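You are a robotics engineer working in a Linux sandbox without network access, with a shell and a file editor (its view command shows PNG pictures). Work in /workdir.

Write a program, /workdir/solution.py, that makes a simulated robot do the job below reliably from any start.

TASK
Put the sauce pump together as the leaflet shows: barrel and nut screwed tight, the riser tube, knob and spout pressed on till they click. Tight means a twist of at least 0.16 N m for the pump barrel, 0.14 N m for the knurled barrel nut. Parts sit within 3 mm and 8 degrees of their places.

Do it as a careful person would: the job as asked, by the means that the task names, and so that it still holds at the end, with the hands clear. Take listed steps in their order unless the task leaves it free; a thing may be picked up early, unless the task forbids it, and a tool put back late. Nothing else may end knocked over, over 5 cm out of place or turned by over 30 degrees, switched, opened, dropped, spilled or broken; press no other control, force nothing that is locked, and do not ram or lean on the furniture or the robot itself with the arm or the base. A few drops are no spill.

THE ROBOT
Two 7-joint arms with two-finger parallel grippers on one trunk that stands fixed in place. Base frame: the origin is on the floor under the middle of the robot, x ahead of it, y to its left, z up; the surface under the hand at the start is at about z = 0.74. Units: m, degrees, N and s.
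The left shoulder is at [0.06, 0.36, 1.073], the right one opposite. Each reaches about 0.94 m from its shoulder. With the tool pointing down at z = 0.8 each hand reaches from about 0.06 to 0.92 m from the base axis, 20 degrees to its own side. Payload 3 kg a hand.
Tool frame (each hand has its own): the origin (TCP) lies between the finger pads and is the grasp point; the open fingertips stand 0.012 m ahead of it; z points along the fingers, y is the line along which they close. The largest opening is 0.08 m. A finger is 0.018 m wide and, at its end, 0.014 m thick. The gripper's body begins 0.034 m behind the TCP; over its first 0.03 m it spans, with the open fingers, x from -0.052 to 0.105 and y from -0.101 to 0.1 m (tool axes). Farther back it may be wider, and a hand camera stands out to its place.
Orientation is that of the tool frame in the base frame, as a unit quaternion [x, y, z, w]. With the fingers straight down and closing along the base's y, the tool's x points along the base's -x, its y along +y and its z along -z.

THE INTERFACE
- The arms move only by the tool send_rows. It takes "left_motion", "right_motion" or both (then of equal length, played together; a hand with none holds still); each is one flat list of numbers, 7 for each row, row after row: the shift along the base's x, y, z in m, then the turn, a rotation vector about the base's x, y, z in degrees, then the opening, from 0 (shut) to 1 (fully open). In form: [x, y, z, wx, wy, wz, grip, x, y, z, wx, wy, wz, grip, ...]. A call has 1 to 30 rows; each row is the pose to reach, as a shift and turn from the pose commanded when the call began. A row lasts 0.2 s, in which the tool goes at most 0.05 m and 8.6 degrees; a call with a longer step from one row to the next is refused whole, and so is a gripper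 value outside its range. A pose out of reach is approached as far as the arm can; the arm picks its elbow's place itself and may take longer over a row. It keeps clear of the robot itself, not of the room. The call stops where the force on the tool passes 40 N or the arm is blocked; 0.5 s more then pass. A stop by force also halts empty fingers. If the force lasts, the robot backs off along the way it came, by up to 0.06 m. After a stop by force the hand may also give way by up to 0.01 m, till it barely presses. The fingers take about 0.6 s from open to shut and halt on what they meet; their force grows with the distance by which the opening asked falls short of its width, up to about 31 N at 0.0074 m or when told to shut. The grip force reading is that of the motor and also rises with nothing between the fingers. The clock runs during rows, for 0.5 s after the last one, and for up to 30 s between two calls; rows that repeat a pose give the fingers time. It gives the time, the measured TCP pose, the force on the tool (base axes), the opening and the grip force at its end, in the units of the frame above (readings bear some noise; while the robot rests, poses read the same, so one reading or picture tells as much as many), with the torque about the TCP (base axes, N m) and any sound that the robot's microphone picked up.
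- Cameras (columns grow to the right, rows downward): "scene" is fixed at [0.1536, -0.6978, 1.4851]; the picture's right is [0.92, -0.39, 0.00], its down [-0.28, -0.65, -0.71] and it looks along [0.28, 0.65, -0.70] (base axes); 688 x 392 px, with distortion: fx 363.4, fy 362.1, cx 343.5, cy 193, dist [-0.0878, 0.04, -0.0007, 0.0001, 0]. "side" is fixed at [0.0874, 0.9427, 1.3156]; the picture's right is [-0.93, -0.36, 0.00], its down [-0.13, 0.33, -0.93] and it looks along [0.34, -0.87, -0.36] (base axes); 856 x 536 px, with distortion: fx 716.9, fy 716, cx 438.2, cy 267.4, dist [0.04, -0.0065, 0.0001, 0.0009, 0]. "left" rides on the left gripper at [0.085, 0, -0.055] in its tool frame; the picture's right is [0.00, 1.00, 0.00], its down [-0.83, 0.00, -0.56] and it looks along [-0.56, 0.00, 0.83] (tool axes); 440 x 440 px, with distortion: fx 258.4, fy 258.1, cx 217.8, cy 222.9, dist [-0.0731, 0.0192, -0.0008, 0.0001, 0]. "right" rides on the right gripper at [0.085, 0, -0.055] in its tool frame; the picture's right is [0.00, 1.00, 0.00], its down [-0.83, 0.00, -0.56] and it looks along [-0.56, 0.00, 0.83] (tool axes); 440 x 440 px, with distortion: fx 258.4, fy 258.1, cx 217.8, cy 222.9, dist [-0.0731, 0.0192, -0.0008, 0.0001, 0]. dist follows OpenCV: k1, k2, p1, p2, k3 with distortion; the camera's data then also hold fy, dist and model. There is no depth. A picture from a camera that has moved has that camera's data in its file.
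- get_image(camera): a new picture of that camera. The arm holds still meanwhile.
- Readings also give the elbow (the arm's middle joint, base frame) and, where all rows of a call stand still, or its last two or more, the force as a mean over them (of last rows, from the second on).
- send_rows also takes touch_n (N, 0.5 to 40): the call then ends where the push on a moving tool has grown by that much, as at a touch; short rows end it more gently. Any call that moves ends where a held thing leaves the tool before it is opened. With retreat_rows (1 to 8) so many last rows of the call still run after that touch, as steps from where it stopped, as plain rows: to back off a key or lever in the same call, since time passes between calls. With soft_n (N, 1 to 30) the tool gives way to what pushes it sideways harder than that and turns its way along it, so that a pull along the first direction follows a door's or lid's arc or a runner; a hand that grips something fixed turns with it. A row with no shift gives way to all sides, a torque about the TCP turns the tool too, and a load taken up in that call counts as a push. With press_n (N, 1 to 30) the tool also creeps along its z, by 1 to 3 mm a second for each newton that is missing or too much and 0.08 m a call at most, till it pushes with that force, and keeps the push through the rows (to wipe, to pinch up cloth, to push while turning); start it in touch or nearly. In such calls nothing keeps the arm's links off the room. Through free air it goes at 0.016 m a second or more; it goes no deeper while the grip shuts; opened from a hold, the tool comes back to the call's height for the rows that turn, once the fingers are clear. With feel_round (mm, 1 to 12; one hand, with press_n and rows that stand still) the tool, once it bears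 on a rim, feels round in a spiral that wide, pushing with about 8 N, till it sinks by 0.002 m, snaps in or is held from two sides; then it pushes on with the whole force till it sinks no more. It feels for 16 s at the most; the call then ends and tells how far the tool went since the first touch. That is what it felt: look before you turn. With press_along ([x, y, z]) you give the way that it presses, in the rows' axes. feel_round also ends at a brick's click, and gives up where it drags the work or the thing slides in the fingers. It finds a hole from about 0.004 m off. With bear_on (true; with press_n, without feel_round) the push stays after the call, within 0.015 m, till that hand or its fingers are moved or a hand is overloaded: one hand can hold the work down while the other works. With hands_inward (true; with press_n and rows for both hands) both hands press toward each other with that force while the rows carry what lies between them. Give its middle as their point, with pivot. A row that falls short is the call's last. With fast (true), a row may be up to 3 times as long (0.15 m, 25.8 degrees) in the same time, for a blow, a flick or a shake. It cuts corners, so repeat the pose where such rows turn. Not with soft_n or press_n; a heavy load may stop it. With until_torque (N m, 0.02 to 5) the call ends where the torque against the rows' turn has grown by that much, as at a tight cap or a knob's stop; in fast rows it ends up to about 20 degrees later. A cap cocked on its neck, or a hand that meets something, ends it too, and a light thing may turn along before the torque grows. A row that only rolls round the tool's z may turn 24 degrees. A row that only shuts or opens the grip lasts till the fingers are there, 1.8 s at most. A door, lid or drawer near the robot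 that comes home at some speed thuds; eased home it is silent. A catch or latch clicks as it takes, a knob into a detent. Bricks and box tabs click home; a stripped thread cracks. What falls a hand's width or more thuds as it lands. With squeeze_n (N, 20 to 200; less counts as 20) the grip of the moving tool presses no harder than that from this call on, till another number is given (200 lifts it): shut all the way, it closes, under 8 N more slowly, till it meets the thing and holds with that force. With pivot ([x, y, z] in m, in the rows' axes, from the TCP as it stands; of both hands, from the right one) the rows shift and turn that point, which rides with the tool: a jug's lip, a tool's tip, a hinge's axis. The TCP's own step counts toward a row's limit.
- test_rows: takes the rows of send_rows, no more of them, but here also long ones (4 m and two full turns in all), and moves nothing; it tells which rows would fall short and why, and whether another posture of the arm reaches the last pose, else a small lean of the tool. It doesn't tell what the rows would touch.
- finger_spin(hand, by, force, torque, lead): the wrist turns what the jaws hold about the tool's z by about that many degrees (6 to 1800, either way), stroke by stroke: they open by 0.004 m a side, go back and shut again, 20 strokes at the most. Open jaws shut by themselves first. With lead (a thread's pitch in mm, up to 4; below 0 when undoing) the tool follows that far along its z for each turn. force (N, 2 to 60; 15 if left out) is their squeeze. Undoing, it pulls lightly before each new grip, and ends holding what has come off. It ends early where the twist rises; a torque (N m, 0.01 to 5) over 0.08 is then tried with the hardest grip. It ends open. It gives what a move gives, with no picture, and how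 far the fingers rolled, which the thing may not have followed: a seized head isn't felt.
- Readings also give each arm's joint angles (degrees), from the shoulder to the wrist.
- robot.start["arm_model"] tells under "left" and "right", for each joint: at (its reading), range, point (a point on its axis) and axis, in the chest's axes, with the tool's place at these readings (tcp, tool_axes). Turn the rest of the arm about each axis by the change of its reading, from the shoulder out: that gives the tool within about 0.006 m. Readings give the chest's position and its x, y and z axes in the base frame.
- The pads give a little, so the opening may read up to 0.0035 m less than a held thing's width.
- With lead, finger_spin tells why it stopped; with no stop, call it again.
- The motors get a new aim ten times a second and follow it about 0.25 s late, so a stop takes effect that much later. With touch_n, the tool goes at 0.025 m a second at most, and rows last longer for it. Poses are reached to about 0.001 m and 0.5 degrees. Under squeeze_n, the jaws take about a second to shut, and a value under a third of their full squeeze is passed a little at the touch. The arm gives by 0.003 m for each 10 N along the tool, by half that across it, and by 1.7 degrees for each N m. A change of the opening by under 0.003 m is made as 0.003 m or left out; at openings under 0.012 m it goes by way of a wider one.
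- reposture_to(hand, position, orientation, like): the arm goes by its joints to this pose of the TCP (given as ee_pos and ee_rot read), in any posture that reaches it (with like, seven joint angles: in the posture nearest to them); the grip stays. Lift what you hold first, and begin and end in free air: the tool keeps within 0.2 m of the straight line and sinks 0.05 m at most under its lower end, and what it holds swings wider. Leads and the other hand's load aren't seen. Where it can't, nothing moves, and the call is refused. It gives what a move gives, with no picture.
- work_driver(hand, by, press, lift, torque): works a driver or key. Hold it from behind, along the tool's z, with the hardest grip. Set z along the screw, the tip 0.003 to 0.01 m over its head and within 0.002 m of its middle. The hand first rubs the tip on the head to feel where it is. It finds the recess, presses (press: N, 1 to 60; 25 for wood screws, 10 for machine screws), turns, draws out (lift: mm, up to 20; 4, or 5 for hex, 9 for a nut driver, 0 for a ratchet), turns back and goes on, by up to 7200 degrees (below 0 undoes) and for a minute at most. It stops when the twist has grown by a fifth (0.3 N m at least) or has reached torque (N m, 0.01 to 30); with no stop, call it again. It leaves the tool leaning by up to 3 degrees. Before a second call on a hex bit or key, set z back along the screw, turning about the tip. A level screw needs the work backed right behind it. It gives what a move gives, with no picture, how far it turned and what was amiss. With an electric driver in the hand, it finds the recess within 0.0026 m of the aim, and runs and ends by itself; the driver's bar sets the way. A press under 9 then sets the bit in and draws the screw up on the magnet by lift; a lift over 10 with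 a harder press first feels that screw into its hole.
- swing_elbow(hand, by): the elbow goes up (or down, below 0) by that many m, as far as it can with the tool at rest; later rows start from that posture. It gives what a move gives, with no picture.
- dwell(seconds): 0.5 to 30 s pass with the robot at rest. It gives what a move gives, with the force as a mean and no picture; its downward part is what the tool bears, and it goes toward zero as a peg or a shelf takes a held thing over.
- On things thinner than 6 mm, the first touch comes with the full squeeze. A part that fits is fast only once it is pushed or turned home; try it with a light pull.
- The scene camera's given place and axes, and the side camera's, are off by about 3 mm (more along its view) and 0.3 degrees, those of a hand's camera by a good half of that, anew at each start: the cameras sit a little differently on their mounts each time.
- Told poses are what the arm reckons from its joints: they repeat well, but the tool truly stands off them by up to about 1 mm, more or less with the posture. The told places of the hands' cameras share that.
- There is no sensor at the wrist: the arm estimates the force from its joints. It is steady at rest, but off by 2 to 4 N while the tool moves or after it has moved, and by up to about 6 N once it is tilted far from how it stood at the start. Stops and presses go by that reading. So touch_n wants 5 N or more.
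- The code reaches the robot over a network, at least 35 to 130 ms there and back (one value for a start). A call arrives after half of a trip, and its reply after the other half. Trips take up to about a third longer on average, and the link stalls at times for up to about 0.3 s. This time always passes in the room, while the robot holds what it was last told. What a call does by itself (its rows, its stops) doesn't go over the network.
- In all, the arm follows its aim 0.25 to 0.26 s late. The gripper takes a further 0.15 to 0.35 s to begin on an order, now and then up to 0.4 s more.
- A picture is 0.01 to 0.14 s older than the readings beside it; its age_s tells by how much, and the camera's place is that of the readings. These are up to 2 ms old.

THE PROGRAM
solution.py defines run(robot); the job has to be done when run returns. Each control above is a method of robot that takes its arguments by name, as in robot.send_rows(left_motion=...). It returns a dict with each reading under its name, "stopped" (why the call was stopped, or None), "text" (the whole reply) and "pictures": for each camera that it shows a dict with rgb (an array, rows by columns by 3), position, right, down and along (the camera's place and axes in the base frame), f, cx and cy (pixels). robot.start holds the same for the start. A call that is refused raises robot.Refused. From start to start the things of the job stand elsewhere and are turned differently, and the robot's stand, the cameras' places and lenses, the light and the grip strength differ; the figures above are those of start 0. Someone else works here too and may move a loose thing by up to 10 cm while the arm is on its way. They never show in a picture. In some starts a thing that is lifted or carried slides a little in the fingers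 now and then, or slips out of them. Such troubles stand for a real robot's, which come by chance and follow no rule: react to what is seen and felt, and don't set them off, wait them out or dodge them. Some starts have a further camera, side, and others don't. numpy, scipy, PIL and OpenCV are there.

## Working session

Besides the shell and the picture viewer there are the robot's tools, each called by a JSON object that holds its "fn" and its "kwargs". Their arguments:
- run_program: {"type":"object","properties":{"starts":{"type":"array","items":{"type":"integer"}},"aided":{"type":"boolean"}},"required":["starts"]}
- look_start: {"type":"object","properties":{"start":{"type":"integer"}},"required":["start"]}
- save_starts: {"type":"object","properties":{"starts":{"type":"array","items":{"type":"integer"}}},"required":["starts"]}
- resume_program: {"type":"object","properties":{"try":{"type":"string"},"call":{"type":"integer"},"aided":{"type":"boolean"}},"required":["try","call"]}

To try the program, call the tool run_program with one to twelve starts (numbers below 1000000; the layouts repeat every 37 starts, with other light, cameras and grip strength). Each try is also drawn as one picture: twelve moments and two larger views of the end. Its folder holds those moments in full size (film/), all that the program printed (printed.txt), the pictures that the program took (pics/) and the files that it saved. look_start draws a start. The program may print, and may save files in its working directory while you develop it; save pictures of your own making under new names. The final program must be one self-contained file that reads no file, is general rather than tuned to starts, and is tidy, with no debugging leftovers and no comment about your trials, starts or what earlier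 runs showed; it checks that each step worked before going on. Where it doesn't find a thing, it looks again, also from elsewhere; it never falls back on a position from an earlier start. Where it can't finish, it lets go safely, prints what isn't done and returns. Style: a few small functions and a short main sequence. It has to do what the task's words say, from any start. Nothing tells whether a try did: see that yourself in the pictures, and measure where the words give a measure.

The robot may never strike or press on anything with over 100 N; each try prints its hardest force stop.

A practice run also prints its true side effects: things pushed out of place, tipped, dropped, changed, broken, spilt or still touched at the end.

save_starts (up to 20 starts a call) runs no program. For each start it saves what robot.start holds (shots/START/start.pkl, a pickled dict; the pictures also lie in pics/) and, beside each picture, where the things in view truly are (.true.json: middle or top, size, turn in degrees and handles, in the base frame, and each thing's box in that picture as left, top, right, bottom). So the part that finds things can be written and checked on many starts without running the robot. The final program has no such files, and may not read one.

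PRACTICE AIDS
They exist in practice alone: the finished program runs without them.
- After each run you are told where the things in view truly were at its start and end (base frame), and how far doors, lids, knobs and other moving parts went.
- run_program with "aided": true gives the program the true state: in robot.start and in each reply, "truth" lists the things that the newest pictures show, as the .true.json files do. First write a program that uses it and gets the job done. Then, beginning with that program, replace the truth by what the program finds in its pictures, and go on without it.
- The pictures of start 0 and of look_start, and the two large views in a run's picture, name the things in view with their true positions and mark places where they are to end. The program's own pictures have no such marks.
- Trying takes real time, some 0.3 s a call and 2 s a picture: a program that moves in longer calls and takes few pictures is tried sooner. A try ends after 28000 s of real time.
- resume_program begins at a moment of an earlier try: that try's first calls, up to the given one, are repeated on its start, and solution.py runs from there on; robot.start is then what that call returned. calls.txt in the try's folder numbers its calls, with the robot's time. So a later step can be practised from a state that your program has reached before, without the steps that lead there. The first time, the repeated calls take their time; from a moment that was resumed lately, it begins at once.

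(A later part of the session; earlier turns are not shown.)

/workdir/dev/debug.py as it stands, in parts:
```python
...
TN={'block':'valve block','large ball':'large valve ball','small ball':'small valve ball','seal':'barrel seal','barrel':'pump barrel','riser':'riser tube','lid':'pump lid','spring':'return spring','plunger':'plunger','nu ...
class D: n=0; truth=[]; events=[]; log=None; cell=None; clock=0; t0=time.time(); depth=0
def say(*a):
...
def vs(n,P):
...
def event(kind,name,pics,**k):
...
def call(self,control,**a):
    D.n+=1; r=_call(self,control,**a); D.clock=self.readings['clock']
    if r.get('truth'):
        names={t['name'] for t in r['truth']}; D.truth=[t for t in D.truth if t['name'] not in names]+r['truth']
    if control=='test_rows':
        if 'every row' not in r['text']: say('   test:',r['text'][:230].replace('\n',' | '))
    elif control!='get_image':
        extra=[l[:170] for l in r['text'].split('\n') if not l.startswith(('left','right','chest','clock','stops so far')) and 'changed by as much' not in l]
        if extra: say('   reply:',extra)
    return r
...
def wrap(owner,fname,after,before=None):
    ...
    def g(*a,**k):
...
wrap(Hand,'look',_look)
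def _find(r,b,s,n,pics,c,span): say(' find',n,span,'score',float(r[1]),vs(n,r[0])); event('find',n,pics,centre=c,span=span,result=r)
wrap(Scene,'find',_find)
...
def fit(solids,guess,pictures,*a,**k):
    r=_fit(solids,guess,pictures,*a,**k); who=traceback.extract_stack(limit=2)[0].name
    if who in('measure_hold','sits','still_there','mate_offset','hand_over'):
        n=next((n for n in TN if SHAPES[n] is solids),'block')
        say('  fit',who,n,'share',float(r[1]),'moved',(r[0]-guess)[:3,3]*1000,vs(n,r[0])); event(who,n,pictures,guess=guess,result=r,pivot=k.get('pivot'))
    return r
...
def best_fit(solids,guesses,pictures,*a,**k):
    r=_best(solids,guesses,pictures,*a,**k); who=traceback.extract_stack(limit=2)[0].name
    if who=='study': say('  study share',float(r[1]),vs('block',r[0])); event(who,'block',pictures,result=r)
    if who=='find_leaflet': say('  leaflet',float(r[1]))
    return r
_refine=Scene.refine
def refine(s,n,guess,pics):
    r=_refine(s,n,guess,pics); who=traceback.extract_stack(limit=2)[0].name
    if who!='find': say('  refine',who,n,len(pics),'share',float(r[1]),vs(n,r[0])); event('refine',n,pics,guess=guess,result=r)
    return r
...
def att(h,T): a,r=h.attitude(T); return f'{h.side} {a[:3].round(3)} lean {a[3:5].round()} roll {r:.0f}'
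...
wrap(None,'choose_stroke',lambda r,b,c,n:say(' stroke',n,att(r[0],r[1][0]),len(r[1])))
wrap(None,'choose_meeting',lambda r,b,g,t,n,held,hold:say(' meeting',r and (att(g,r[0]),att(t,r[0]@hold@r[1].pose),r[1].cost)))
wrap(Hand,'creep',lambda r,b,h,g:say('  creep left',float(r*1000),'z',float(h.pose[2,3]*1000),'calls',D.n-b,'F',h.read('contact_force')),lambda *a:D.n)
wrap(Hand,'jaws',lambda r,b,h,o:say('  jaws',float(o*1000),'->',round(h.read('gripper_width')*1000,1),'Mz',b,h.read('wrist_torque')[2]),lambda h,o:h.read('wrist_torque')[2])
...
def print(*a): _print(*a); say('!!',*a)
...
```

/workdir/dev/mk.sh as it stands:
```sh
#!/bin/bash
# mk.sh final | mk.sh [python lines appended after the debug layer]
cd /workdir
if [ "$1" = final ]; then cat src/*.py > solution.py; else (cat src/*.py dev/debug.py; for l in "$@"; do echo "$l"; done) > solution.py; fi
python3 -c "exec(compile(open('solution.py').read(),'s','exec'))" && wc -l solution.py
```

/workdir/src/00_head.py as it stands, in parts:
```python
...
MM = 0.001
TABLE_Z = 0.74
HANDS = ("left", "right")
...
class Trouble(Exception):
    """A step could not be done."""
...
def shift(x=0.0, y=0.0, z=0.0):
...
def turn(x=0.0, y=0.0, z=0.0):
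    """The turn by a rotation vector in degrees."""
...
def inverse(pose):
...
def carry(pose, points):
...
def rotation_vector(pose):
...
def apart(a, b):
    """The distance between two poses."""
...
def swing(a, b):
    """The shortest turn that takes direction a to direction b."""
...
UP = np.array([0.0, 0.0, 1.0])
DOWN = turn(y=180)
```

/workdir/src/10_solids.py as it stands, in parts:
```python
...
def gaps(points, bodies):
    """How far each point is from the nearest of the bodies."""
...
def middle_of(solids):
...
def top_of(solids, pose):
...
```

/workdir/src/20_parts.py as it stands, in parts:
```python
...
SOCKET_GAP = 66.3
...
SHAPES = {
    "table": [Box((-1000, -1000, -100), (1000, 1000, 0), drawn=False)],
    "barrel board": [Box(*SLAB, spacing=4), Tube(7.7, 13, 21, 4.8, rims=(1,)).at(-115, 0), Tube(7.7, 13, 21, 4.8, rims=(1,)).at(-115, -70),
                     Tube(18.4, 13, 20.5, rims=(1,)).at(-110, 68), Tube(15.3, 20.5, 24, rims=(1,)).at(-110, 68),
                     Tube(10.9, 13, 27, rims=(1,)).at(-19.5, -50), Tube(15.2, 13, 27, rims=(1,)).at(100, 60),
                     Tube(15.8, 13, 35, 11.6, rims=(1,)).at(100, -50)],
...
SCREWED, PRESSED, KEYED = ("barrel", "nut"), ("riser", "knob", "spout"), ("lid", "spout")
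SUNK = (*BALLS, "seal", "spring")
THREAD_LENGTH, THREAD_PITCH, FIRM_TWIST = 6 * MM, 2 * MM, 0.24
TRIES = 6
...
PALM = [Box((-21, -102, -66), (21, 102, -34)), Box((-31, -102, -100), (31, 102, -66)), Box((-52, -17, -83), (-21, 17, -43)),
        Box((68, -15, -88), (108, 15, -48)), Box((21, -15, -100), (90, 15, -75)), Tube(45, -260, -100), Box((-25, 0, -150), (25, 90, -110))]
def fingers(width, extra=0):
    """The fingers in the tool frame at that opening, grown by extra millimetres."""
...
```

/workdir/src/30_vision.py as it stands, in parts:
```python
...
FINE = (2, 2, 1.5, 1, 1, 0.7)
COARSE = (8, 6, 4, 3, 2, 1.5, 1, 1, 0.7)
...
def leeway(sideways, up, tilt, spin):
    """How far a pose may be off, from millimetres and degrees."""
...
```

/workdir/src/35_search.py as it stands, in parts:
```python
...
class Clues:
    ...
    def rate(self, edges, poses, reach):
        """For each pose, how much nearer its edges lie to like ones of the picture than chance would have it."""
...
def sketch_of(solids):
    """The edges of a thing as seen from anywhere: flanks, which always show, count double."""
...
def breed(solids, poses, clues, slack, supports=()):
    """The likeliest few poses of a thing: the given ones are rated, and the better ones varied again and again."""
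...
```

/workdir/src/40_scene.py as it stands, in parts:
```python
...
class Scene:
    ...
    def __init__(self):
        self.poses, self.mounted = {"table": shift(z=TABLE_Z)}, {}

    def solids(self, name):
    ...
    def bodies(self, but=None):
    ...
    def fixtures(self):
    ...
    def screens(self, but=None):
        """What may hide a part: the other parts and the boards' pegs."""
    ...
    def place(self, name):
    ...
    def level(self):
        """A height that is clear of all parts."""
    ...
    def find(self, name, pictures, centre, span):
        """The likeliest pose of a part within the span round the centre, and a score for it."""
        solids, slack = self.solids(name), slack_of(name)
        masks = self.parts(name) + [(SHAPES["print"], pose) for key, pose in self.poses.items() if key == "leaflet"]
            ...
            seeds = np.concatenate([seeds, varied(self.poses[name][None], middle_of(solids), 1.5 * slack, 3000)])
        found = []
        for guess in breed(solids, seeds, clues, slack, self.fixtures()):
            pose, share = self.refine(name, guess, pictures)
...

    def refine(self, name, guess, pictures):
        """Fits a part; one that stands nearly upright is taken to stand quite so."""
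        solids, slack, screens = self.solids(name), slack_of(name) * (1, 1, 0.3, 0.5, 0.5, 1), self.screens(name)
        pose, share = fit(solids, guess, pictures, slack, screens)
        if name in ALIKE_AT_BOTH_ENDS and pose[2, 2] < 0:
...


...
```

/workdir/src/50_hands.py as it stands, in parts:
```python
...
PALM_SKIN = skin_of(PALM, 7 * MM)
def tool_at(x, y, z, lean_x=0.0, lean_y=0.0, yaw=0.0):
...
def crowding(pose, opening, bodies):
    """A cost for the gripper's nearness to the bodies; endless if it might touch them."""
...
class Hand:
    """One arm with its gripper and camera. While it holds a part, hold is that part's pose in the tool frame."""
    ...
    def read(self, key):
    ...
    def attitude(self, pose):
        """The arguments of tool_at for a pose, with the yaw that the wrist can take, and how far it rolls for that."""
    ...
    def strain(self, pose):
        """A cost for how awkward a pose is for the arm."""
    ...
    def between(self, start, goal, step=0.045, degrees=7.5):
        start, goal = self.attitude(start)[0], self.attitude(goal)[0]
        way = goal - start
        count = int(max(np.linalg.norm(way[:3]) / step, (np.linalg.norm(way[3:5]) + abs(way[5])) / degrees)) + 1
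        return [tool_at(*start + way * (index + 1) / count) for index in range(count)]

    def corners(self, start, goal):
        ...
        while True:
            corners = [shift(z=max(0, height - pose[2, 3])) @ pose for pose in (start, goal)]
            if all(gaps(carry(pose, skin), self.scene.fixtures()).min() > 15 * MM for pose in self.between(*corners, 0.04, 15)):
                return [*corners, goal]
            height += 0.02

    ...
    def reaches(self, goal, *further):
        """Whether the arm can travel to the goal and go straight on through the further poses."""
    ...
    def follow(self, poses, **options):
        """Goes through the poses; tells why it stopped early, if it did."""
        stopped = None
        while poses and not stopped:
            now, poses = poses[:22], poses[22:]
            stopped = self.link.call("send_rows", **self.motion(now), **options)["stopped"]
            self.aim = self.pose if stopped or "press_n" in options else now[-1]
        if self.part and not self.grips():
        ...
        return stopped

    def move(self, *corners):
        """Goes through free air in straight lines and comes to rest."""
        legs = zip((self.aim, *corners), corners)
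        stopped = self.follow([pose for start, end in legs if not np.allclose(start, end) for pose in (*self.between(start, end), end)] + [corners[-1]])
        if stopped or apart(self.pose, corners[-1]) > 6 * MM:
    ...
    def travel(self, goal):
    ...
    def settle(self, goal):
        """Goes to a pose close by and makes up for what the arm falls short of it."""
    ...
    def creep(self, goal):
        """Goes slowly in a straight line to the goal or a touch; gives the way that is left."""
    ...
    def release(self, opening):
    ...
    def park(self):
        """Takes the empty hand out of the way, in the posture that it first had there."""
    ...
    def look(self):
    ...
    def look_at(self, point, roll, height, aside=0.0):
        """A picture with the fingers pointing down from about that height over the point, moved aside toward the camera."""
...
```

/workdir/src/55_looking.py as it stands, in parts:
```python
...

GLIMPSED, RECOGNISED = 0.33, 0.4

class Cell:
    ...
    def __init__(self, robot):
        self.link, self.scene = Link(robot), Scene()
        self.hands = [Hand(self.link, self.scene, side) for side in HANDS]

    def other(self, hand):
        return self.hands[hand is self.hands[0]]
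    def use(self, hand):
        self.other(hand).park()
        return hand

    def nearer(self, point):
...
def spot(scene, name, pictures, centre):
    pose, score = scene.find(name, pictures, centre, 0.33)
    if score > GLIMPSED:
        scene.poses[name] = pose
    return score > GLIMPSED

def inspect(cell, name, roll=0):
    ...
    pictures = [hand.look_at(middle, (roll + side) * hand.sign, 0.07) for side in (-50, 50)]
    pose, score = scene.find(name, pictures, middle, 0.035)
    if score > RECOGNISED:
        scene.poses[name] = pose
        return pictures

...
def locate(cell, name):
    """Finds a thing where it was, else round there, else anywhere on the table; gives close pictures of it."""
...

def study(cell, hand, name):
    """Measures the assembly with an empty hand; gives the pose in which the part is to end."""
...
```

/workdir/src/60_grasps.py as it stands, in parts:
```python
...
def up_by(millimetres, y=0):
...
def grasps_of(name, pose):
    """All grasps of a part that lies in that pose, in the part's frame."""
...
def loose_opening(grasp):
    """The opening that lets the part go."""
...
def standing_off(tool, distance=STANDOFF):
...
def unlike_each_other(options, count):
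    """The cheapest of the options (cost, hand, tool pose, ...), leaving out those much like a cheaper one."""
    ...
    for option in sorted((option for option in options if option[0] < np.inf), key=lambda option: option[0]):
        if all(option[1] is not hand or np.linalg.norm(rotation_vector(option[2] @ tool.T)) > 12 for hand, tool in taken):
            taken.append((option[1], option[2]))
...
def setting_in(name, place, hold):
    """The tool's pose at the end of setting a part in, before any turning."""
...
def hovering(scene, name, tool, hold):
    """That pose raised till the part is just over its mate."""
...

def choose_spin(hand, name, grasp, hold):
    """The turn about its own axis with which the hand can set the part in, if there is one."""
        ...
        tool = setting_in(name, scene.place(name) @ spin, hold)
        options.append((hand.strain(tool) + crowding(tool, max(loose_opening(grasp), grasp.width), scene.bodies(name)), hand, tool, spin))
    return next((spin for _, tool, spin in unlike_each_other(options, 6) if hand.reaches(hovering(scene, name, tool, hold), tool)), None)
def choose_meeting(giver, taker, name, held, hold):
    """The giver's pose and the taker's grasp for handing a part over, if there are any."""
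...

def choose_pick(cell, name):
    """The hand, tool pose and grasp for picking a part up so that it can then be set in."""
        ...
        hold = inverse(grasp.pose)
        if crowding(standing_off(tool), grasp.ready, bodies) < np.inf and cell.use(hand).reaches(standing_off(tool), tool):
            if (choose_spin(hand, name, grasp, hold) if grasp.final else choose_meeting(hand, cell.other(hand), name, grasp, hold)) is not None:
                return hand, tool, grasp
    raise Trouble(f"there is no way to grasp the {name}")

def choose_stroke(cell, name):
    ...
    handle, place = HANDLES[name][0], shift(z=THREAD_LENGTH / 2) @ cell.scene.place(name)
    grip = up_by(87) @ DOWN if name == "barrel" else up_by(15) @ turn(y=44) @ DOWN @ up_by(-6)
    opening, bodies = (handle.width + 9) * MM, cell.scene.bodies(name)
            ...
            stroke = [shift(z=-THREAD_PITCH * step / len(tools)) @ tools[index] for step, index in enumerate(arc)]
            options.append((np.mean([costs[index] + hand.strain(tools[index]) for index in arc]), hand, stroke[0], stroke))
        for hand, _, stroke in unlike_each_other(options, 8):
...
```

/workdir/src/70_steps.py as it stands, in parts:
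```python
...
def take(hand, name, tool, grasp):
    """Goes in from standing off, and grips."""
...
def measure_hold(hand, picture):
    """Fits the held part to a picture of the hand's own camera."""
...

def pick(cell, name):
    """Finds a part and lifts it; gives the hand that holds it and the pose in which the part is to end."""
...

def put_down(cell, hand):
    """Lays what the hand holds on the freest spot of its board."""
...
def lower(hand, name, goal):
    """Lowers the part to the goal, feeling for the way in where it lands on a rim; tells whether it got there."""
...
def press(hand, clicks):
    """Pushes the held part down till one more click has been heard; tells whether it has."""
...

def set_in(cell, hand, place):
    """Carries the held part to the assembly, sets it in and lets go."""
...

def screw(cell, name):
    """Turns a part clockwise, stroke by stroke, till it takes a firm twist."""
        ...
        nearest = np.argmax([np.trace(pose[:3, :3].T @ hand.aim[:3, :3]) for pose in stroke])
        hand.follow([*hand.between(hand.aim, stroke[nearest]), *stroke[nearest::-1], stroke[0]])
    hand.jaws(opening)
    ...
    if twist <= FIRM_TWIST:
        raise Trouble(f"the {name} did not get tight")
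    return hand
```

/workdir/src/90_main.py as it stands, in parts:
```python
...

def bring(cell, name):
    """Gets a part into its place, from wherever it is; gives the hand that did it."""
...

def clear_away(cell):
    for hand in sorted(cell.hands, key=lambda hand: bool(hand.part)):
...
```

```bash
cd /workdir; wc -l src/*; cut -c1-220 runs/024_start0/log.txt
```

```text
   89 src/00_head.py
  219 src/10_solids.py
   85 src/20_parts.py
  144 src/30_vision.py
  149 src/35_search.py
   76 src/40_scene.py
  207 src/50_hands.py
  153 src/55_looking.py
  139 src/60_grasps.py
  177 src/70_steps.py
   55 src/90_main.py
 1493 total
[17 19s 29r]  lens [-0.93  1.3   0.82]
[31 40s 57r]  lens [-0.1   0.18 -0.81]
[31 40s 59r]   leaflet 0.65
[31 40s 63r]  find block 0.33 score 0.75 err [-0.   1.7  0.1] tilt 0.0/0 yaw 0.3
[31 40s 67r]  find seal 0.33 score 1.41 err [-0.   1.2 -0. ] tilt 0.0/0
[31 40s 71r]  find barrel 0.33 score 0.87 err [-0.1  1.3 -0.3] tilt 0.0/0
[31 40s 75r]  find plunger 0.33 score 1.03 err [-0.1  1.  -0.1] tilt 0.0/0
[31 40s 79r]  find spring 0.33 score 0.8 err [0.2 1.5 0.1] tilt 0.0/0
[31 40s 82r]  find riser 0.33 score 0.76 err [-0.1  1.3 -0.2] tilt 0.0/0
[31 40s 85r]  find large ball 0.33 score 0.98 err [-1.5  1.3 -0.3] tilt 0.0/0
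[31 40s 88r]  find small ball 0.33 score 1.08 err [-0.5  1.  -0.1] tilt 0.0/0
[31 40s 92r]  find yellow collar 0.33 score 1.39 err [ 0.4  0.6 -1.2] tilt 0.0/0
[31 40s 95r]  find green collar 0.33 score 1.37 err [-0.1  0.6 -1.8] tilt 0.0/0
[31 40s 100r]  find lid 0.33 score 1.27 err [ 1.   0.8 -1.6] tilt 0.0/0 yaw 0.1
[31 40s 104r]  find knob 0.33 score 1.4 err [-0.1  0.8 -1.4] tilt 0.0/0
[31 40s 108r]  find nut 0.33 score 1.27 err [ 0.3  0.8 -1.8] tilt 0.0/0
[31 40s 112r]  find spout 0.33 score 0.57 err [0.5 1.2 3.8] tilt 124.1/90
[31 40s 112r] == large ball
[39 86s 165r]  find large ball 0.04 score 1.03 err [-1.   1.5 -0.3] tilt 0.0/0
[41 86s 169r]  pick large ball left [0.439 0.067 0.779] lean [-0. -0.] roll 24 final cost 0.0 crowd 0.83
[47 97s 182r]   study share 0.56 err [-0.3  0.7 -0.6] tilt 0.0/0 yaw 0.1
[49 103s 190r]   refine pick large ball 1 share 0.47 err [-1.   1.6 -0.2] tilt 0.0/0
[49 103s 190r]   refine pick large ball 3 share 0.52 err [-1.   1.5 -0.3] tilt 0.0/0
[52 108s 198r]   creep left 0.4 z 779.1 calls 1 F [1.5, -0.7, 0.8]
[53 109s 200r]   jaws 0.0 -> 20.4 Mz 0.18 0.18
[54 112s 207r]   creep left -0.6 z 804.3 calls 1 F [0.7, 0.0, -0.7]
[59 117s 219r]   fit still_there block share 0.58 moved [ 0.03 -0.18 -0.32] err [-0.4  0.5 -0.9] tilt 0.0/0 yaw -0.0
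[62 122s 228r]   creep left 0.1 z 802.1 calls 1 F [1.4, -0.5, 0.4]
[63 124s 232r]   jaws 28.0 -> 28.4 Mz 0.1 0.09
[67 128s 239r]   fit sits large ball share 0.47 moved [-0.04  0.56  0.25] err [ 0.2  1.5 -0.4] tilt 0.0/3
[67 128s 239r]  done large ball err [ 0.2  0.9 -0.6] tilt 0.0/3
[67 128s 239r] == small ball
[74 138s 257r]  find small ball 0.04 score 1.09 err [-0.4  1.  -0.8] tilt 0.0/0
[76 138s 263r]  pick small ball left [ 0.44  -0.004  0.774] lean [-0. -0.] roll -83 final cost 0.0 crowd 1.74
[82 150s 279r]   study share 0.46 err [-0.4  0.8 -0.6] tilt 0.0/0 yaw -0.1
[84 154s 285r]   refine pick small ball 1 share 0.4 err [-1.   0.8 -0.9] tilt 0.0/0
[84 154s 285r]   refine pick small ball 3 share 0.51 err [-0.4  0.9 -0.8] tilt 0.0/0
[87 159s 294r]   creep left 0.24 z 774.4 calls 1 F [2.9, 0.3, 1.6]
[88 160s 297r]   jaws 0.0 -> 14.4 Mz -0.02 -0.03
[89 163s 303r]   creep left -0.04 z 799.2 calls 1 F [0.3, -0.7, -1.1]
[94 169s 319r]   fit still_there block share 0.55 moved [ 0.01 -0.25 -0.34] err [-0.4  0.5 -0.9] tilt 0.0/0 yaw -0.3
[97 174s 327r]   creep left 0.2 z 802.2 calls 1 F [2.6, 0.2, -0.5]
[98 175s 330r]   jaws 22.0 -> 22.4 Mz 0.2 0.2
[102 179s 339r]   fit sits small ball share 0.44 moved [-0.06  0.22  0.34] err [-0.8  0.9 -0.3] tilt 0.0/0
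[102 179s 339r]  done small ball err [-0.7  0.7 -0.6] tilt 0.0/0
[102 179s 339r] == seal
[109 190s 361r]  find seal 0.04 score 1.49 err [-0.2  0.8 -0.5] tilt 0.0/0
[111 190s 366r]  pick seal left [0.445 0.134 0.778] lean [0. 0.] roll -28 final cost 0.0 crowd 8.15
[117 202s 383r]   study share 0.57 err [-0.3  0.6 -0.8] tilt 0.0/0 yaw 0.3
[119 207s 392r]   refine pick seal 1 share 0.74 err [-0.6  0.5 -0.8] tilt 0.0/0
[119 207s 392r]   refine pick seal 3 share 0.75 err [-0.3  0.8 -0.4] tilt 0.0/0
[122 213s 402r]   creep left 1.4 z 776.2 calls 1 F [1.4, -0.2, 3.5]
[123 214s 409r]   jaws 7.0 -> 3.2 Mz 0.05 0.04
[124 217s 415r]   creep left -0.0 z 799.8 calls 1 F [2.7, 0.9, -1.1]
[129 223s 430r]   fit still_there block share 0.65 moved [-0.1  -0.23  0.14] err [-0.5  0.4 -0.6] tilt 0.0/0 yaw -0.0
[132 228s 442r]   creep left -0.2 z 788.8 calls 2 F [-0.4, -0.7, 2.2]
[133 230s 444r]   jaws 0.0 -> 0.0 Mz -0.02 -0.03
[137 234s 452r]   fit sits seal share 0.75 moved [ 0.09 -0.36  1.24] err [0.3 0.4 0.3] tilt 0.0/0
[137 234s 452r]  done seal err [ 0.2  0.8 -1. ] tilt 0.0/0
[137 234s 452r] == barrel
[143 243s 468r]  find barrel 0.04 score 0.73 err [-0.4  0.8 -0.8] tilt 0.0/0
[145 243s 472r]  pick barrel left [0.655 0.126 0.84 ] lean [-0.  0.] roll -5 final cost 0.0 crowd 0.09
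[151 256s 484r]   study share 0.53 err [-0.2  0.3 -0.8] tilt 0.0/0 yaw 0.2
[153 261s 490r]   refine pick barrel 1 share 0.53 err [-0.   0.4 -1.6] tilt 0.0/0
[153 261s 490r]   refine pick barrel 3 share 0.5 err [-0.3  0.8 -0.9] tilt 0.0/0
[156 266s 497r]   creep left -0.72 z 838.9 calls 1 F [0.8, -0.3, 1.4]
[157 268s 500r]   jaws 0.0 -> 39.6 Mz -0.06 0.05
[158 271s 507r]   creep left 0.22 z 864.4 calls 1 F [0.0, 1.3, -2.2]
[160 272s 510r]   fit measure_hold barrel share 0.5 moved [ 0.46 -0.76 -0.95] err [-0.4 -1.2 -2. ] tilt 0.1/1
[163 277s 520r]   fit measure_hold barrel share 0.5 moved [0.22 0.55 0.05] err [-0.5  0.1 -1.6] tilt 0.1/1
[163 277s 520r]   fit still_there block share 0.57 moved [-0.26  0.11 -0.11] err [-0.6  0.4 -0.9] tilt 0.0/0 yaw -0.1
[167 283s 533r]   creep left 4.18 z 868.8 calls 2 F [1.4, -0.2, -2.1]
[168 284s 536r]   jaws 46.0 -> 45.6 Mz -0.04 -0.03
[171 290s 545r]  stroke barrel right [ 0.466 -0.141  0.865] lean [ 0. -0.] roll 108 36
[175 302s 560r]   creep left 3.05 z 868.3 calls 2 F [0.2, -1.1, -0.4]
[175 302s 560r] !! Trying again: something is in the way at the barrel.
[183 317s 585r]  find barrel 0.04 score 0.25 err [  0.6   1.4 -37. ] tilt 14.2/0
[195 332s 610r]   refine missing lid 3 share 0.65 err [ 0.1  0.9 -1.3] tilt 0.0/0 yaw -0.3
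[195 332s 610r]   refine missing spring 4 share 0.43 err [-0.1  1.6  0.7] tilt 0.0/0
[195 332s 611r]   refine missing plunger 3 share 0.66 err [0.1 1.2 1. ] tilt 0.0/0
[195 332s 611r]   refine missing nut 4 share 0.7 err [ 0.8  1.3 -1.6] tilt 0.0/0
[195 332s 611r]   refine missing yellow collar 3 share 0.71 err [ 0.6  1.3 -0.9] tilt 0.0/0
[195 332s 611r]   refine missing green collar 4 share 0.74 err [ 0.9  1.3 -1.6] tilt 0.0/0
[195 332s 611r]   refine missing knob 4 share 0.73 err [ 0.7  1.3 -1.3] tilt 0.0/0
[195 332s 613r]  find barrel 0.33 score 0.45 err [-159.1  141.2  -63.2] tilt 88.1/0
[202 346s 633r]  find barrel 0.04 score 0.53 err [-156.4  117.2  -53.5] tilt 109.0/0
[205 346s 643r]    test: right hand would fall short: row 3, 4, 5 (row 3: the arm would meet the robot's body; short by 0.167 m and 40.0 degrees; no clear posture reaches the last pose from here; it does with the tool tu
[207 346s 643r]    test: right hand would fall short: row 3, 4, 5 (row 3: the arm would meet the robot's body; short by 0.167 m and 34.0 degrees; no clear posture reaches the last pose from here; it does with the tool tu
[209 346s 645r]    test: right hand would fall short: row 3, 4, 5, 6 (row 3: joint 2, 4 at its end (1 is at the shoulder); short by 0.038 m and 11.0 degrees; another posture of the arm reaches the last pose)
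[211 346s 646r]    test: right hand would fall short: row 5 (row 5: the arm would meet the other arm; short by 0.076 m and 0.0 degrees; no clear posture reaches the last pose from here; it does with the tool turned by [-
[214 346s 649r]  meeting ('left [0.5   0.    0.995] lean [-55.  14.] roll 124', 'right [ 0.469 -0.03   1.023] lean [ 40. -41.] roll 19', 0.0)
[214 346s 649r]  pick barrel left [ 0.302 -0.024  0.777] lean [0. 1.] roll -79 PASS cost 5.45 crowd 0.11
[222 368s 679r]   study share 0.43 err [ 0.1  0.7 -0.6] tilt 0.0/0 yaw 0.5
[226 378s 694r]   refine pick barrel 1 share 0.06 err [-156.1  118.2  -54. ] tilt 107.9/0
[226 378s 694r] !! Trying again: the barrel is no longer there.
[232 387s 710r]  find barrel 0.04 score 0.5 err [-156.2   99.2  -55.6] tilt 109.0/0
[235 387s 718r]    test: right hand would fall short: row 3, 4, 5 (row 3: joint 2, 4 at its end (1 is at the shoulder); short by 0.153 m and 37.0 degrees; no clear posture reaches the last pose from here; it does with th
[237 387s 720r]    test: right hand would fall short: row 3, 4, 5 (row 3: joint 2, 4 at its end (1 is at the shoulder); short by 0.153 m and 31.0 degrees; no clear posture reaches the last pose from here; it does with th
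[239 387s 720r]    test: right hand would fall short: row 3, 4, 5, 6 (row 3: joint 2, 4 at its end (1 is at the shoulder); short by 0.038 m and 11.0 degrees; no clear posture reaches the last pose from here; it does with
[241 387s 721r]    test: right hand would fall short: row 5 (row 5: the arm would meet the other arm; short by 0.12 m and 0.0 degrees; no clear posture reaches the last pose from here; it does with the tool turned by [1.
[244 387s 723r]  meeting ('left [0.5   0.    0.995] lean [-55.  14.] roll 124', 'right [ 0.469 -0.03   1.023] lean [ 40. -41.] roll 19', 0.0)
[244 387s 723r]  pick barrel left [ 0.302 -0.042  0.774] lean [0. 1.] roll -78 PASS cost 5.45 crowd 0.13
[251 405s 743r]   study share 0.41 err [ 0.1  0.6 -0.3] tilt 0.0/0 yaw 0.5
[256 417s 758r]   refine pick barrel 1 share 0.07 err [-155.5   97.9  -55.4] tilt 108.1/0
[256 417s 758r] !! Trying again: the barrel is no longer there.
[262 426s 770r]  find barrel 0.04 score 0.55 err [-149.9   94.1  -53.5] tilt 107.9/0
[265 426s 778r]    test: right hand would fall short: row 3, 4, 5 (row 3: the arm would meet the robot's body; short by 0.167 m and 40.0 degrees; no clear posture reaches the last pose from here; it does with the tool tu
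[267 426s 778r]    test: right hand would fall short: row 3, 4, 5 (row 3: the arm would meet the robot's body; short by 0.167 m and 34.0 degrees; no clear posture reaches the last pose from here)
[269 426s 779r]    test: right hand would fall short: row 3, 4, 5, 6 (row 3: joint 2, 4 at its end (1 is at the shoulder); short by 0.038 m and 11.0 degrees; no clear posture reaches the last pose from here; it does with
[271 426s 781r]    test: right hand would fall short: row 3, 4, 5 (row 3: the arm would meet the other arm; short by 0.019 m and 4.0 degrees; no clear posture reaches the last pose from here; it does with the tool turned
[273 426s 782r]    test: right hand would fall short: row 5 (row 5: the arm would meet the other arm; short by 0.094 m and 0.0 degrees; no clear posture reaches the last pose from here; it does with the tool turned by [-
[275 426s 783r]    test: right hand would fall short: row 3, 4, 5 (row 3: the arm would meet the other arm; short by 0.03 m and 5.0 degrees; no clear posture reaches the last pose from here; it does with the tool turned 
[277 426s 785r]    test: right hand would fall short: row 3, 4, 5, 6 (row 3: joint 2, 4 at its end (1 is at the shoulder); short by 0.106 m and 30.0 degrees; no clear posture reaches the last pose from here; it does with
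[279 426s 785r]    test: right hand would fall short: row 3, 4, 5, 6 (row 3: joint 2, 4 at its end (1 is at the shoulder); short by 0.106 m and 35.0 degrees; no clear posture reaches the last pose from here; it does with
[279 426s 785r]  meeting None
[282 426s 788r]    test: right hand would fall short: row 4, 5, 6 (row 4: the arm would meet the other arm; short by 0.038 m and 10.0 degrees; no clear posture reaches the last pose from here; it does with the tool turne
[284 426s 789r]    test: right hand would fall short: row 3, 4, 5 (row 3: joint 2, 4 at its end (1 is at the shoulder); short by 0.13 m and 30.0 degrees; no clear posture reaches the last pose from here; it does with the
[286 426s 790r]    test: right hand would fall short: row 3, 4, 5 (row 3: the arm would meet the other arm; short by 0.029 m and 5.0 degrees; no clear posture reaches the last pose from here; it does with the tool turned
[289 426s 792r]  meeting ('left [0.5   0.    0.995] lean [-46.  21.] roll 123', 'right [ 0.472 -0.022  1.032] lean [ 41. -30.] roll 27', 1.5)
[289 426s 792r]  pick barrel left [ 0.308 -0.047  0.776] lean [-0. 18.] roll -79 PASS cost 5.0 crowd 0.15
[297 447s 807r]   study share 0.41 err [ 0.1  0.6 -0.3] tilt 0.0/0 yaw 0.5
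[301 458s 818r]   refine pick barrel 1 share 0.04 err [-149.2   93.5  -53.3] tilt 108.0/0
[301 458s 818r] !! Trying again: the barrel is no longer there.
[307 467s 829r]  find barrel 0.04 score 0.56 err [-149.4   90.5  -54.9] tilt 109.6/0
[310 467s 836r]    test: right hand would fall short: row 3, 4, 5 (row 3: joint 2, 4 at its end (1 is at the shoulder); short by 0.153 m and 37.0 degrees; no clear posture reaches the last pose from here; it does with th
[312 467s 836r]    test: right hand would fall short: row 3, 4, 5 (row 3: joint 2, 4 at its end (1 is at the shoulder); short by 0.153 m and 31.0 degrees; no clear posture reaches the last pose from here)
[314 467s 837r]    test: right hand would fall short: row 3, 4, 5, 6 (row 3: joint 2, 4 at its end (1 is at the shoulder); short by 0.038 m and 11.0 degrees; no clear posture reaches the last pose from here; it does with
[316 467s 838r]    test: right hand would fall short: row 3, 4, 5 (row 3: the arm would meet the other arm; short by 0.021 m and 4.0 degrees; no clear posture reaches the last pose from here; it does with the tool turned
[318 467s 839r]    test: right hand would fall short: row 5 (row 5: the arm would meet the other arm; short by 0.104 m and 0.0 degrees; no clear posture reaches the last pose from here; it does with the tool turned by [3
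[320 467s 840r]    test: right hand would fall short: row 3, 4, 5 (row 3: the arm would meet the other arm; short by 0.034 m and 6.0 degrees; no clear posture reaches the last pose from here; it does with the tool turned
[322 467s 841r]    test: right hand would fall short: row 3, 4, 5, 6 (row 3: joint 2, 4 at its end (1 is at the shoulder); short by 0.102 m and 29.0 degrees; no clear posture reaches the last pose from here; it does with
[324 467s 841r]    test: right hand would fall short: row 3, 4, 5, 6 (row 3: joint 2, 4 at its end (1 is at the shoulder); short by 0.103 m and 33.0 degrees; no clear posture reaches the last pose from here; it does with
[324 467s 841r]  meeting None
[327 467s 844r]    test: right hand would fall short: row 4, 5, 6 (row 4: the arm would meet the other arm; short by 0.043 m and 12.0 degrees; no clear posture reaches the last pose from here; it does with the tool turne
[329 467s 844r]    test: right hand would fall short: row 3, 4, 5 (row 3: joint 2, 4 at its end (1 is at the shoulder); short by 0.129 m and 30.0 degrees; no clear posture reaches the last pose from here; it does with th
[331 467s 845r]    test: right hand would fall short: row 3, 4, 5 (row 3: the arm would meet the other arm; short by 0.031 m and 6.0 degrees; no clear posture reaches the last pose from here; it does with the tool turned
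[333 467s 846r]    test: right hand would fall short: row 5 (row 5: the arm would meet the other arm; short by 0.061 m and 0.0 degrees; no clear posture reaches the last pose from here; it does with the tool turned by [-
[335 467s 847r]    test: right hand would fall short: row 3, 4, 5 (row 3: the arm would meet the other arm; short by 0.056 m and 9.0 degrees; no clear posture reaches the last pose from here; it does with the tool turned
[335 467s 847r] end
```

```bash
cd /workdir; python3 - <<'E'
def sub(p,a,b,cnt=1):
    s=open(p).read(); assert a in s,(p,a); open(p,'w').write(s.replace(a,b) if cnt==0 else s.replace(a,b,cnt))
def cut(p,a,b,new):
    s=open(p).read(); i=s.index(a); j=s.index(b,i+1) if b else len(s); open(p,'w').write(s[:i]+new+s[j:])
H='src/50_hands.py'
sub(H,'''        way = goal - start
        count =''','''        way = goal - start
        degrees = max(degrees, 20 * (abs(way[:5]).max() < 1e-6 and degrees > 5))
        count =''')
sub(H,'''            corners = [shift(z=max(0, height - pose[2, 3])) @ pose for pose in (start, goal)]
            if all(gaps(carry(pose, skin), self.scene.fixtures()).min() > 15 * MM for pose in self.between(*corners, 0.04, 15)):
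                return [*corners, goal]
''','''            first, last = (shift(z=max(0, height - pose[2, 3])) @ pose for pose in (start, goal))
            rolled = tool_at(*self.attitude(first)[0][:5], self.attitude(last)[0][5])
            corners = [first, rolled, last] if max(first[2, 2], last[2, 2]) < -0.99 and self.strain(rolled) < np.inf else [first, last]
            poses = [pose for leg in zip(corners, corners[1:]) for pose in self.between(*leg, 0.04, 15)]
            if all(gaps(carry(pose, skin), self.scene.fixtures()).min() > 15 * MM for pose in poses):
                return [*corners, goal]
''')
sub(H,'''        stopped = None
        while poses and not stopped:
            now, poses = poses[:22], poses[22:]
''','''        stopped = None
        while poses and not stopped:
            turned = np.cumsum([np.linalg.norm(rotation_vector(b @ inverse(a))) for a, b in zip([self.aim, *poses], poses[:30])])
            now, poses = poses[:sum(turned < 175)], poses[sum(turned < 175):]
''')
sub(H,"    def move(self, *corners):","    def move(self, *corners, step=0.045):")
sub(H,"for pose in (*self.between(start, end), end)]","for pose in (*self.between(start, end, step), end)]")

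S='src/40_scene.py'
sub(S,'''self.poses, self.mounted = {"table": shift(z=TABLE_Z)}, {}''','''self.poses, self.mounted, self.decoys = {"table": shift(z=TABLE_Z)}, {}, collections.defaultdict(list)''')
cut(S,'''        found = []
        for guess''','''    def refine(''','''        for decoy in self.decoys[name]:
            seeds = seeds[np.linalg.norm((seeds[:, :3] @ np.r_[middle_of(solids), 1] - decoy)[:, :2], axis=1) > 0.04 * (span > 0.1)]
        found = []
        for guess in breed(solids, seeds, clues, slack, self.fixtures()):
            pose, share = self.refine(name, guess, pictures)
            found.append((pose, share, np.mean([clue.rate(sketch_of(solids), pose[None], 1.5)[0] for clue in clues])))
        return max(found, key=lambda entry: entry[1] + entry[2], default=(None, 0, 0))[:2]

''')
sub(S,"and a score for it.","and the share of its edges that show.")
sub(S,"def refine(self, name, guess, pictures):","def refine(self, name, guess, pictures, reaches=FINE):")
sub(S,"pose, share = fit(solids, guess, pictures, slack, screens)","pose, share = fit(solids, guess, pictures, slack, screens, reaches)")

L='src/55_looking.py'
sub(L,"GLIMPSED, RECOGNISED = 0.33, 0.4","GLIMPSED, RECOGNISED = 0.18, 0.25")
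sub(L,'''        self.hands = [Hand(self.link, self.scene, side) for side in HANDS]
''','''        self.hands = [Hand(self.link, self.scene, side) for side in HANDS]
        self.active = self.hands[0]
''')
sub(L,'''        self.other(hand).park()
        return hand''','''        self.other(hand).park()
        self.active = hand
        return hand''')
sub(L,"pose, score = scene.find(name, pictures, centre, 0.33)\n    if score > GLIMPSED:\n        scene.poses[name] = pose\n    return score > GLIMPSED","pose, share = scene.find(name, pictures, centre, 0.33)\n    if share > GLIMPSED:\n        scene.poses[name] = pose\n    return share > GLIMPSED")
sub(L,"pose, score = scene.find(name, pictures, middle, 0.035)\n    if score > RECOGNISED:\n        scene.poses[name] = pose\n        return pictures","pose, share = scene.find(name, pictures, middle, 0.035)\n    if share > RECOGNISED:\n        scene.poses[name] = pose\n        return pictures\n    scene.decoys[name].append(middle)")
cut(L,"def study(",None,'''def measure_block(scene, pictures, held=()):
    """Fits the assembly to close pictures; tells whether it is about where it was."""
    pose, share = fit(scene.solids("block"), scene.poses["block"], pictures, leeway(2, 0.3, 0.01, 1), [*held, *scene.screens("block")], COARSE[2:])
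    if share > RECOGNISED and apart(pose, scene.poses["block"]) < 6 * MM:
        scene.poses["block"] = pose
        return True
    return False


def study(cell, hand):
    """Measures the assembly with an empty hand, and looks for it if it has gone."""
    scene = cell.scene
    if "block" in scene.poses:
        top = np.r_[carry(scene.poses["block"], (0, -SOCKET_GAP * MM / 2, 0))[:2], top_of(scene.solids("block"), scene.poses["block"])]
        if measure_block(scene, [cell.use(hand).look_at(top, roll * hand.sign, 0.05, -0.02) for roll in (50, -50)]):
            return
    locate(cell, "block")


def height_in_place(cell, name):
    """How far above its place the part is seen in the assembly, or None if it isn't."""
    scene, hand = cell.scene, cell.active
    for roll in (0, 90, -90):
        top = np.r_[scene.place(name)[:2, 3], top_of(SHAPES[name], scene.place(name))]
        picture = hand.look_at(top, roll * hand.sign, 0.06, -0.07 if name in SUNK else 0)
        measure_block(scene, [picture], [(SHAPES[name], scene.place(name))])
        guesses = [shift(z=lift) @ scene.place(name) for lift in np.linspace(0, THREAD_LENGTH, 3 if name in SCREWED else 1)]
        pose, share = best_fit(SHAPES[name], guesses, [picture], leeway(0.7, 1, 0.01, 1), scene.screens(name))
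        offset = (pose - scene.place(name))[:3, 3]
        if share > RECOGNISED and np.hypot(*offset[:2]) < 3 * MM:
            return offset[2]
''')

G='src/60_grasps.py'
sub(G,"option[2] @ tool.T","option[2] @ inverse(tool)")
cut(G,"def choose_spin(","def choose_pick(",'''def settings(hand, name, grasp, hold):
    """The turns about its own axis with which the hand may set the part in, each with the tool's pose, the easiest first."""
    scene, options = hand.scene, []
    for spin in [turn(z=spin) for spin in range(0, 1 if name in KEYED else 360, 15)]:
        tool = setting_in(name, scene.place(name) @ spin, hold)
        cost = hand.strain(tool) + crowding(tool, loose_opening(grasp) if not grasp.shut else grasp.width, scene.bodies(name))
        options.append((cost, hand, tool, spin))
    return [(spin, tool) for _, tool, spin in unlike_each_other(options, 8)]


def meetings(giver, taker, name, held, hold):
    """The giver's poses and the taker's grasps for handing a part over, the easiest first."""
    giving, options = [(PALM + fingers(held.ready), np.eye(4))], []
    for grasp in grasps_of(name, hold):
        taken = hold @ grasp.pose
        cost = grasp.cost + crowding(taken, grasp.ready, giving) if grasp.final and grasp.cost < 1.6 else np.inf
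        if cost == np.inf or name in KEYED and not settings(taker, name, grasp, inverse(grasp.pose)):
            continue
        for slew, spin in itertools.product((0, 30, -30), range(0, 360, 20)):
            toward = carry(turn(z=slew), (0, -giver.sign, 0))
            pose = turn(*toward * spin) @ swing(UP - taken[:3, 2], toward)
            if max(pose[2, 2], (pose @ taken)[2, 2]) < 0.1:
                lowest = min(carry(tool, PALM_SKIN[::10])[:, 2].min() for tool in (pose, pose @ taken))
                pose = shift(0.58, 0, giver.scene.level() - min(lowest, -0.08)) @ pose
                askew = sum(abs(tool[0, 2] - 0.15) for tool in (pose, pose @ taken))
                options.append((cost + giver.strain(pose) + taker.strain(pose @ taken) + 2 * askew, taker, pose @ taken, pose, grasp))
    return [(pose, grasp) for _, _, pose, grasp in unlike_each_other(options, 12)]


''')
sub(G,'''        if crowding(standing_off(tool), grasp.ready, bodies) < np.inf and cell.use(hand).reaches(standing_off(tool), tool):
            if (choose_spin(hand, name, grasp, hold) if grasp.final else choose_meeting(hand, cell.other(hand), name, grasp, hold)) is not None:
                return hand, tool, grasp
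''','''        if crowding(standing_off(tool), grasp.ready, bodies) < np.inf:
            onward = settings(hand, name, grasp, hold) if grasp.final else meetings(hand, cell.other(hand), name, grasp, hold)
            if onward and cell.use(hand).reaches(standing_off(tool), tool):
                return hand, tool, grasp
''')
sub(G,"loose_opening(grasp) if not grasp.shut else grasp.width","max(loose_opening(grasp), grasp.width)")
sub(G,"up_by(87) @ DOWN if name","up_by(91) @ DOWN if name")
sub(G,"options.append((np.mean([costs[index] + hand.strain(tools[index]) for index in arc]), hand, stroke[0], stroke))","cost = np.mean([costs[index] + hand.strain(tools[index]) for index in arc]) + 0.5 * (hand is not cell.active)\n            options.append((cost, hand, stroke[0], stroke))")

T='src/70_steps.py'
cut(T,"def pick(","def put_down(",'''def pick(cell, name, trusting):
    """Finds a part and lifts it; gives the hand that holds it. A part that was seen standing may be trusted to be there."""
    scene = cell.scene
    pictures = [] if trusting and name in scene.poses and scene.poses[name][2, 2] > 0.999 else locate(cell, name)
    hand, tool, grasp = choose_pick(cell, name)
    if name == "lid":
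        study(cell, hand)
    hand.opening = grasp.ready
    cell.use(hand).travel(standing_off(tool))
    before, picture = scene.poses[name], hand.look()
    pose, share = scene.refine(name, before, [picture], COARSE[2:])
    if pictures:
        pose = scene.refine(name, before, [*pictures, picture])[0]
    point = carry(inverse(before), tool[:3, 3])
    correction = carry(pose, point) - tool[:3, 3]
    if share < GLIMPSED or np.linalg.norm(correction) > 5 * MM:
        raise Trouble(f"the {name} is not where it was")
    take(hand, name, shift(*correction) @ tool, grasp)
    del scene.poses[name]
    hand.move(shift(z=0.05) @ hand.aim, step=0.01)
    measure_hold(hand, hand.look())
    return hand


def meet(cell, giver, taker):
    """Holds the part out where the other hand can reach it; gives that hand's grasp."""
    for pose, grasp in meetings(cell.use(giver), taker, giver.part, giver.grasp, giver.hold):
        if giver.reaches(pose):
            giver.travel(pose)
            tool = pose @ giver.hold @ grasp.pose
            if taker.reaches(standing_off(tool, 0.1), tool):
                return grasp
    name = giver.part
    put_down(cell, giver)
    raise Trouble(f"the {name} can't be handed over as it is held")


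def hand_over(cell, giver):
    """Passes the part to the other hand, which takes it from its top end."""
    name, taker = giver.part, cell.other(giver)
    grasp = meet(cell, giver, taker)
    measure_hold(giver, giver.look())
    held = giver.pose @ giver.hold
    taker.opening = grasp.ready
    taker.move(*taker.corners(taker.aim, standing_off(held @ grasp.pose, 0.1)), standing_off(held @ grasp.pose))
    seen = fit(SHAPES[name], held, [taker.look()], leeway(1.5, 1.5, 1, 1), [(PALM + fingers(giver.grasp.width), giver.pose)], COARSE[2:])[0]
    try:
        take(taker, name, seen @ grasp.pose, grasp)
    except Trouble:
        taker.move(standing_off(taker.aim, 0.06))
        raise
    giver.release(giver.grasp.ready)
    giver.move(standing_off(giver.aim, 0.08))
    measure_hold(cell.use(taker), taker.look())
    return taker


''')
cut(T,"def set_in(","def screw(",'''def set_in(cell, hand):
    """Carries the held part to the assembly, sets it in and lets go."""
    scene, name, clicks = cell.scene, hand.part, cell.link.clicks
    for spin, tool in settings(cell.use(hand), name, hand.grasp, hand.hold):
        if hand.reaches(hovering(scene, name, tool, hand.hold), tool):
            break
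    else:
        put_down(cell, hand)
        raise Trouble(f"the {name} can't be set in as it is held")
    hand.travel(hovering(scene, name, tool, hand.hold))
    picture = hand.look()
    measure_hold(hand, picture)
    if name != "lid" and not measure_block(scene, [picture], [(SHAPES[name], hand.pose @ hand.hold)]):
        raise Trouble("the block is not where it was")
    goal = setting_in(name, scene.place(name) @ spin, hand.hold)
    above = hovering(scene, name, goal, hand.hold)
    hand.settle(above)
    if not lower(hand, name, goal) or name in PRESSED and not press(hand, clicks):
        height = hand.pose[2, 3] - goal[2, 3]
        hand.creep(shift(z=above[2, 3] - hand.aim[2, 3]) @ hand.aim)
        raise Trouble(f"the {name} did not go home; it stayed {height / MM:.0f} mm above its place")
    hand.release(loose_opening(hand.grasp))
    scene.poses[name] = scene.place(name)
    hand.move(shift(z=0.03) @ hand.aim, step=0.015)


def push_home(cell, name):
    """Presses on a part that stands loose in its place, with the shut fingertips."""
    scene, hand = cell.scene, cell.active
    top = np.r_[scene.place(name)[:2, 3], top_of(SHAPES[name], scene.place(name)) + 12 * MM]
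    tool = min((tool_at(*top, yaw=yaw) for yaw in range(0, 360, 15)), key=lambda tool: hand.strain(tool) + crowding(tool, 0, scene.bodies(name)))
    hand.opening = 0
    hand.travel(standing_off(tool, 0.02))
    hand.creep(shift(z=-4 * MM) @ tool)
    clicked = press(hand, cell.link.clicks)
    hand.move(standing_off(tool, 0.02))
    if not clicked:
        raise Trouble(f"the {name} did not click")


''')
sub(T,'''        raise Trouble(f"the {name} did not get tight")
    return hand''','''        raise Trouble(f"the {name} did not get tight")''')
sub(T,"hand.follow([*hand.between(hand.aim, stroke[nearest]), *stroke[nearest::-1], stroke[0]])","hand.follow([*hand.between(hand.aim, stroke[nearest]), *stroke[nearest::-1]])")
M='src/90_main.py'
cut(M,"def bring(","def clear_away(",'''def bring(cell, name, trusting):
    """Gets a part into its place, from wherever it is."""
    hand = next((hand for hand in cell.hands if hand.part), None)
    if hand or "block" not in cell.scene.poses:
        study(cell, cell.other(hand))
    hand = hand or pick(cell, name, trusting)
    set_in(cell, hand if hand.grasp.final else hand_over(cell, hand))


def lies_in_place(cell, name):
    """Whether a part that was let go or lost over the assembly has landed in its place."""
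    scene = cell.scene
    near = name in scene.poses and "block" in scene.poses and np.hypot(*(scene.poses[name] - scene.place(name))[:2, 3]) < 0.02
    return near and height_in_place(cell, name) is not None


def install(cell, name):
    """Does one step of the leaflet, and tries again where something goes wrong."""
    scene, clicks = cell.scene, cell.link.clicks
    for attempt in range(TRIES):
        try:
            if not lies_in_place(cell, name):
                bring(cell, name, trusting=attempt == 0)
            if name in SCREWED:
                screw(cell, name)
            if name in PRESSED and cell.link.clicks == clicks:
                push_home(cell, name)
            height = height_in_place(cell, name)
            if height is not None and abs(height) < 3 * MM:
                scene.mounted[name] = inverse(scene.poses["block"]) @ scene.place(name)
                del scene.poses[name]
                return
            raise Trouble(f"the {name} is not seen in its place")
        except Trouble as trouble:
            print(f"Trying again: {trouble}.")
    raise Trouble(f"the {name} is not in its place after {TRIES} tries")


''')
D='dev/debug.py'
sub(D,"('measure_hold','sits','still_there','mate_offset','hand_over')","('measure_hold','measure_block','hand_over')")
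sub(D,"    if who=='study': say('  study share',float(r[1]),vs('block',r[0])); event(who,'block',pictures,result=r)","    if who=='height_in_place':\n        n=next(n for n in TN if SHAPES[n] is solids); say('  sits',n,'share',float(r[1]),'off',(r[0]-guesses[0])[:3,3]*1000,vs(n,r[0])); event(who,n,pictures,result=r,guess=guesses[0])")
sub(D,"def refine(s,n,guess,pics):\n    r=_refine(s,n,guess,pics)","def refine(s,n,guess,pics,*a):\n    r=_refine(s,n,guess,pics,*a)")
cut(D,"wrap(None,'choose_meeting'","wrap(Hand,'creep'","wrap(None,'meet',lambda r,b,c,g,t:say(' meeting',att(g,g.pose),att(t,g.pose@g.hold@r.pose),r.cost))\n")
sub(D,"r['text'][:230]","r['text'][:130]")
sub(D,"'score',","'share',")
E
dev/mk.sh
```

```text
1616 solution.py
```

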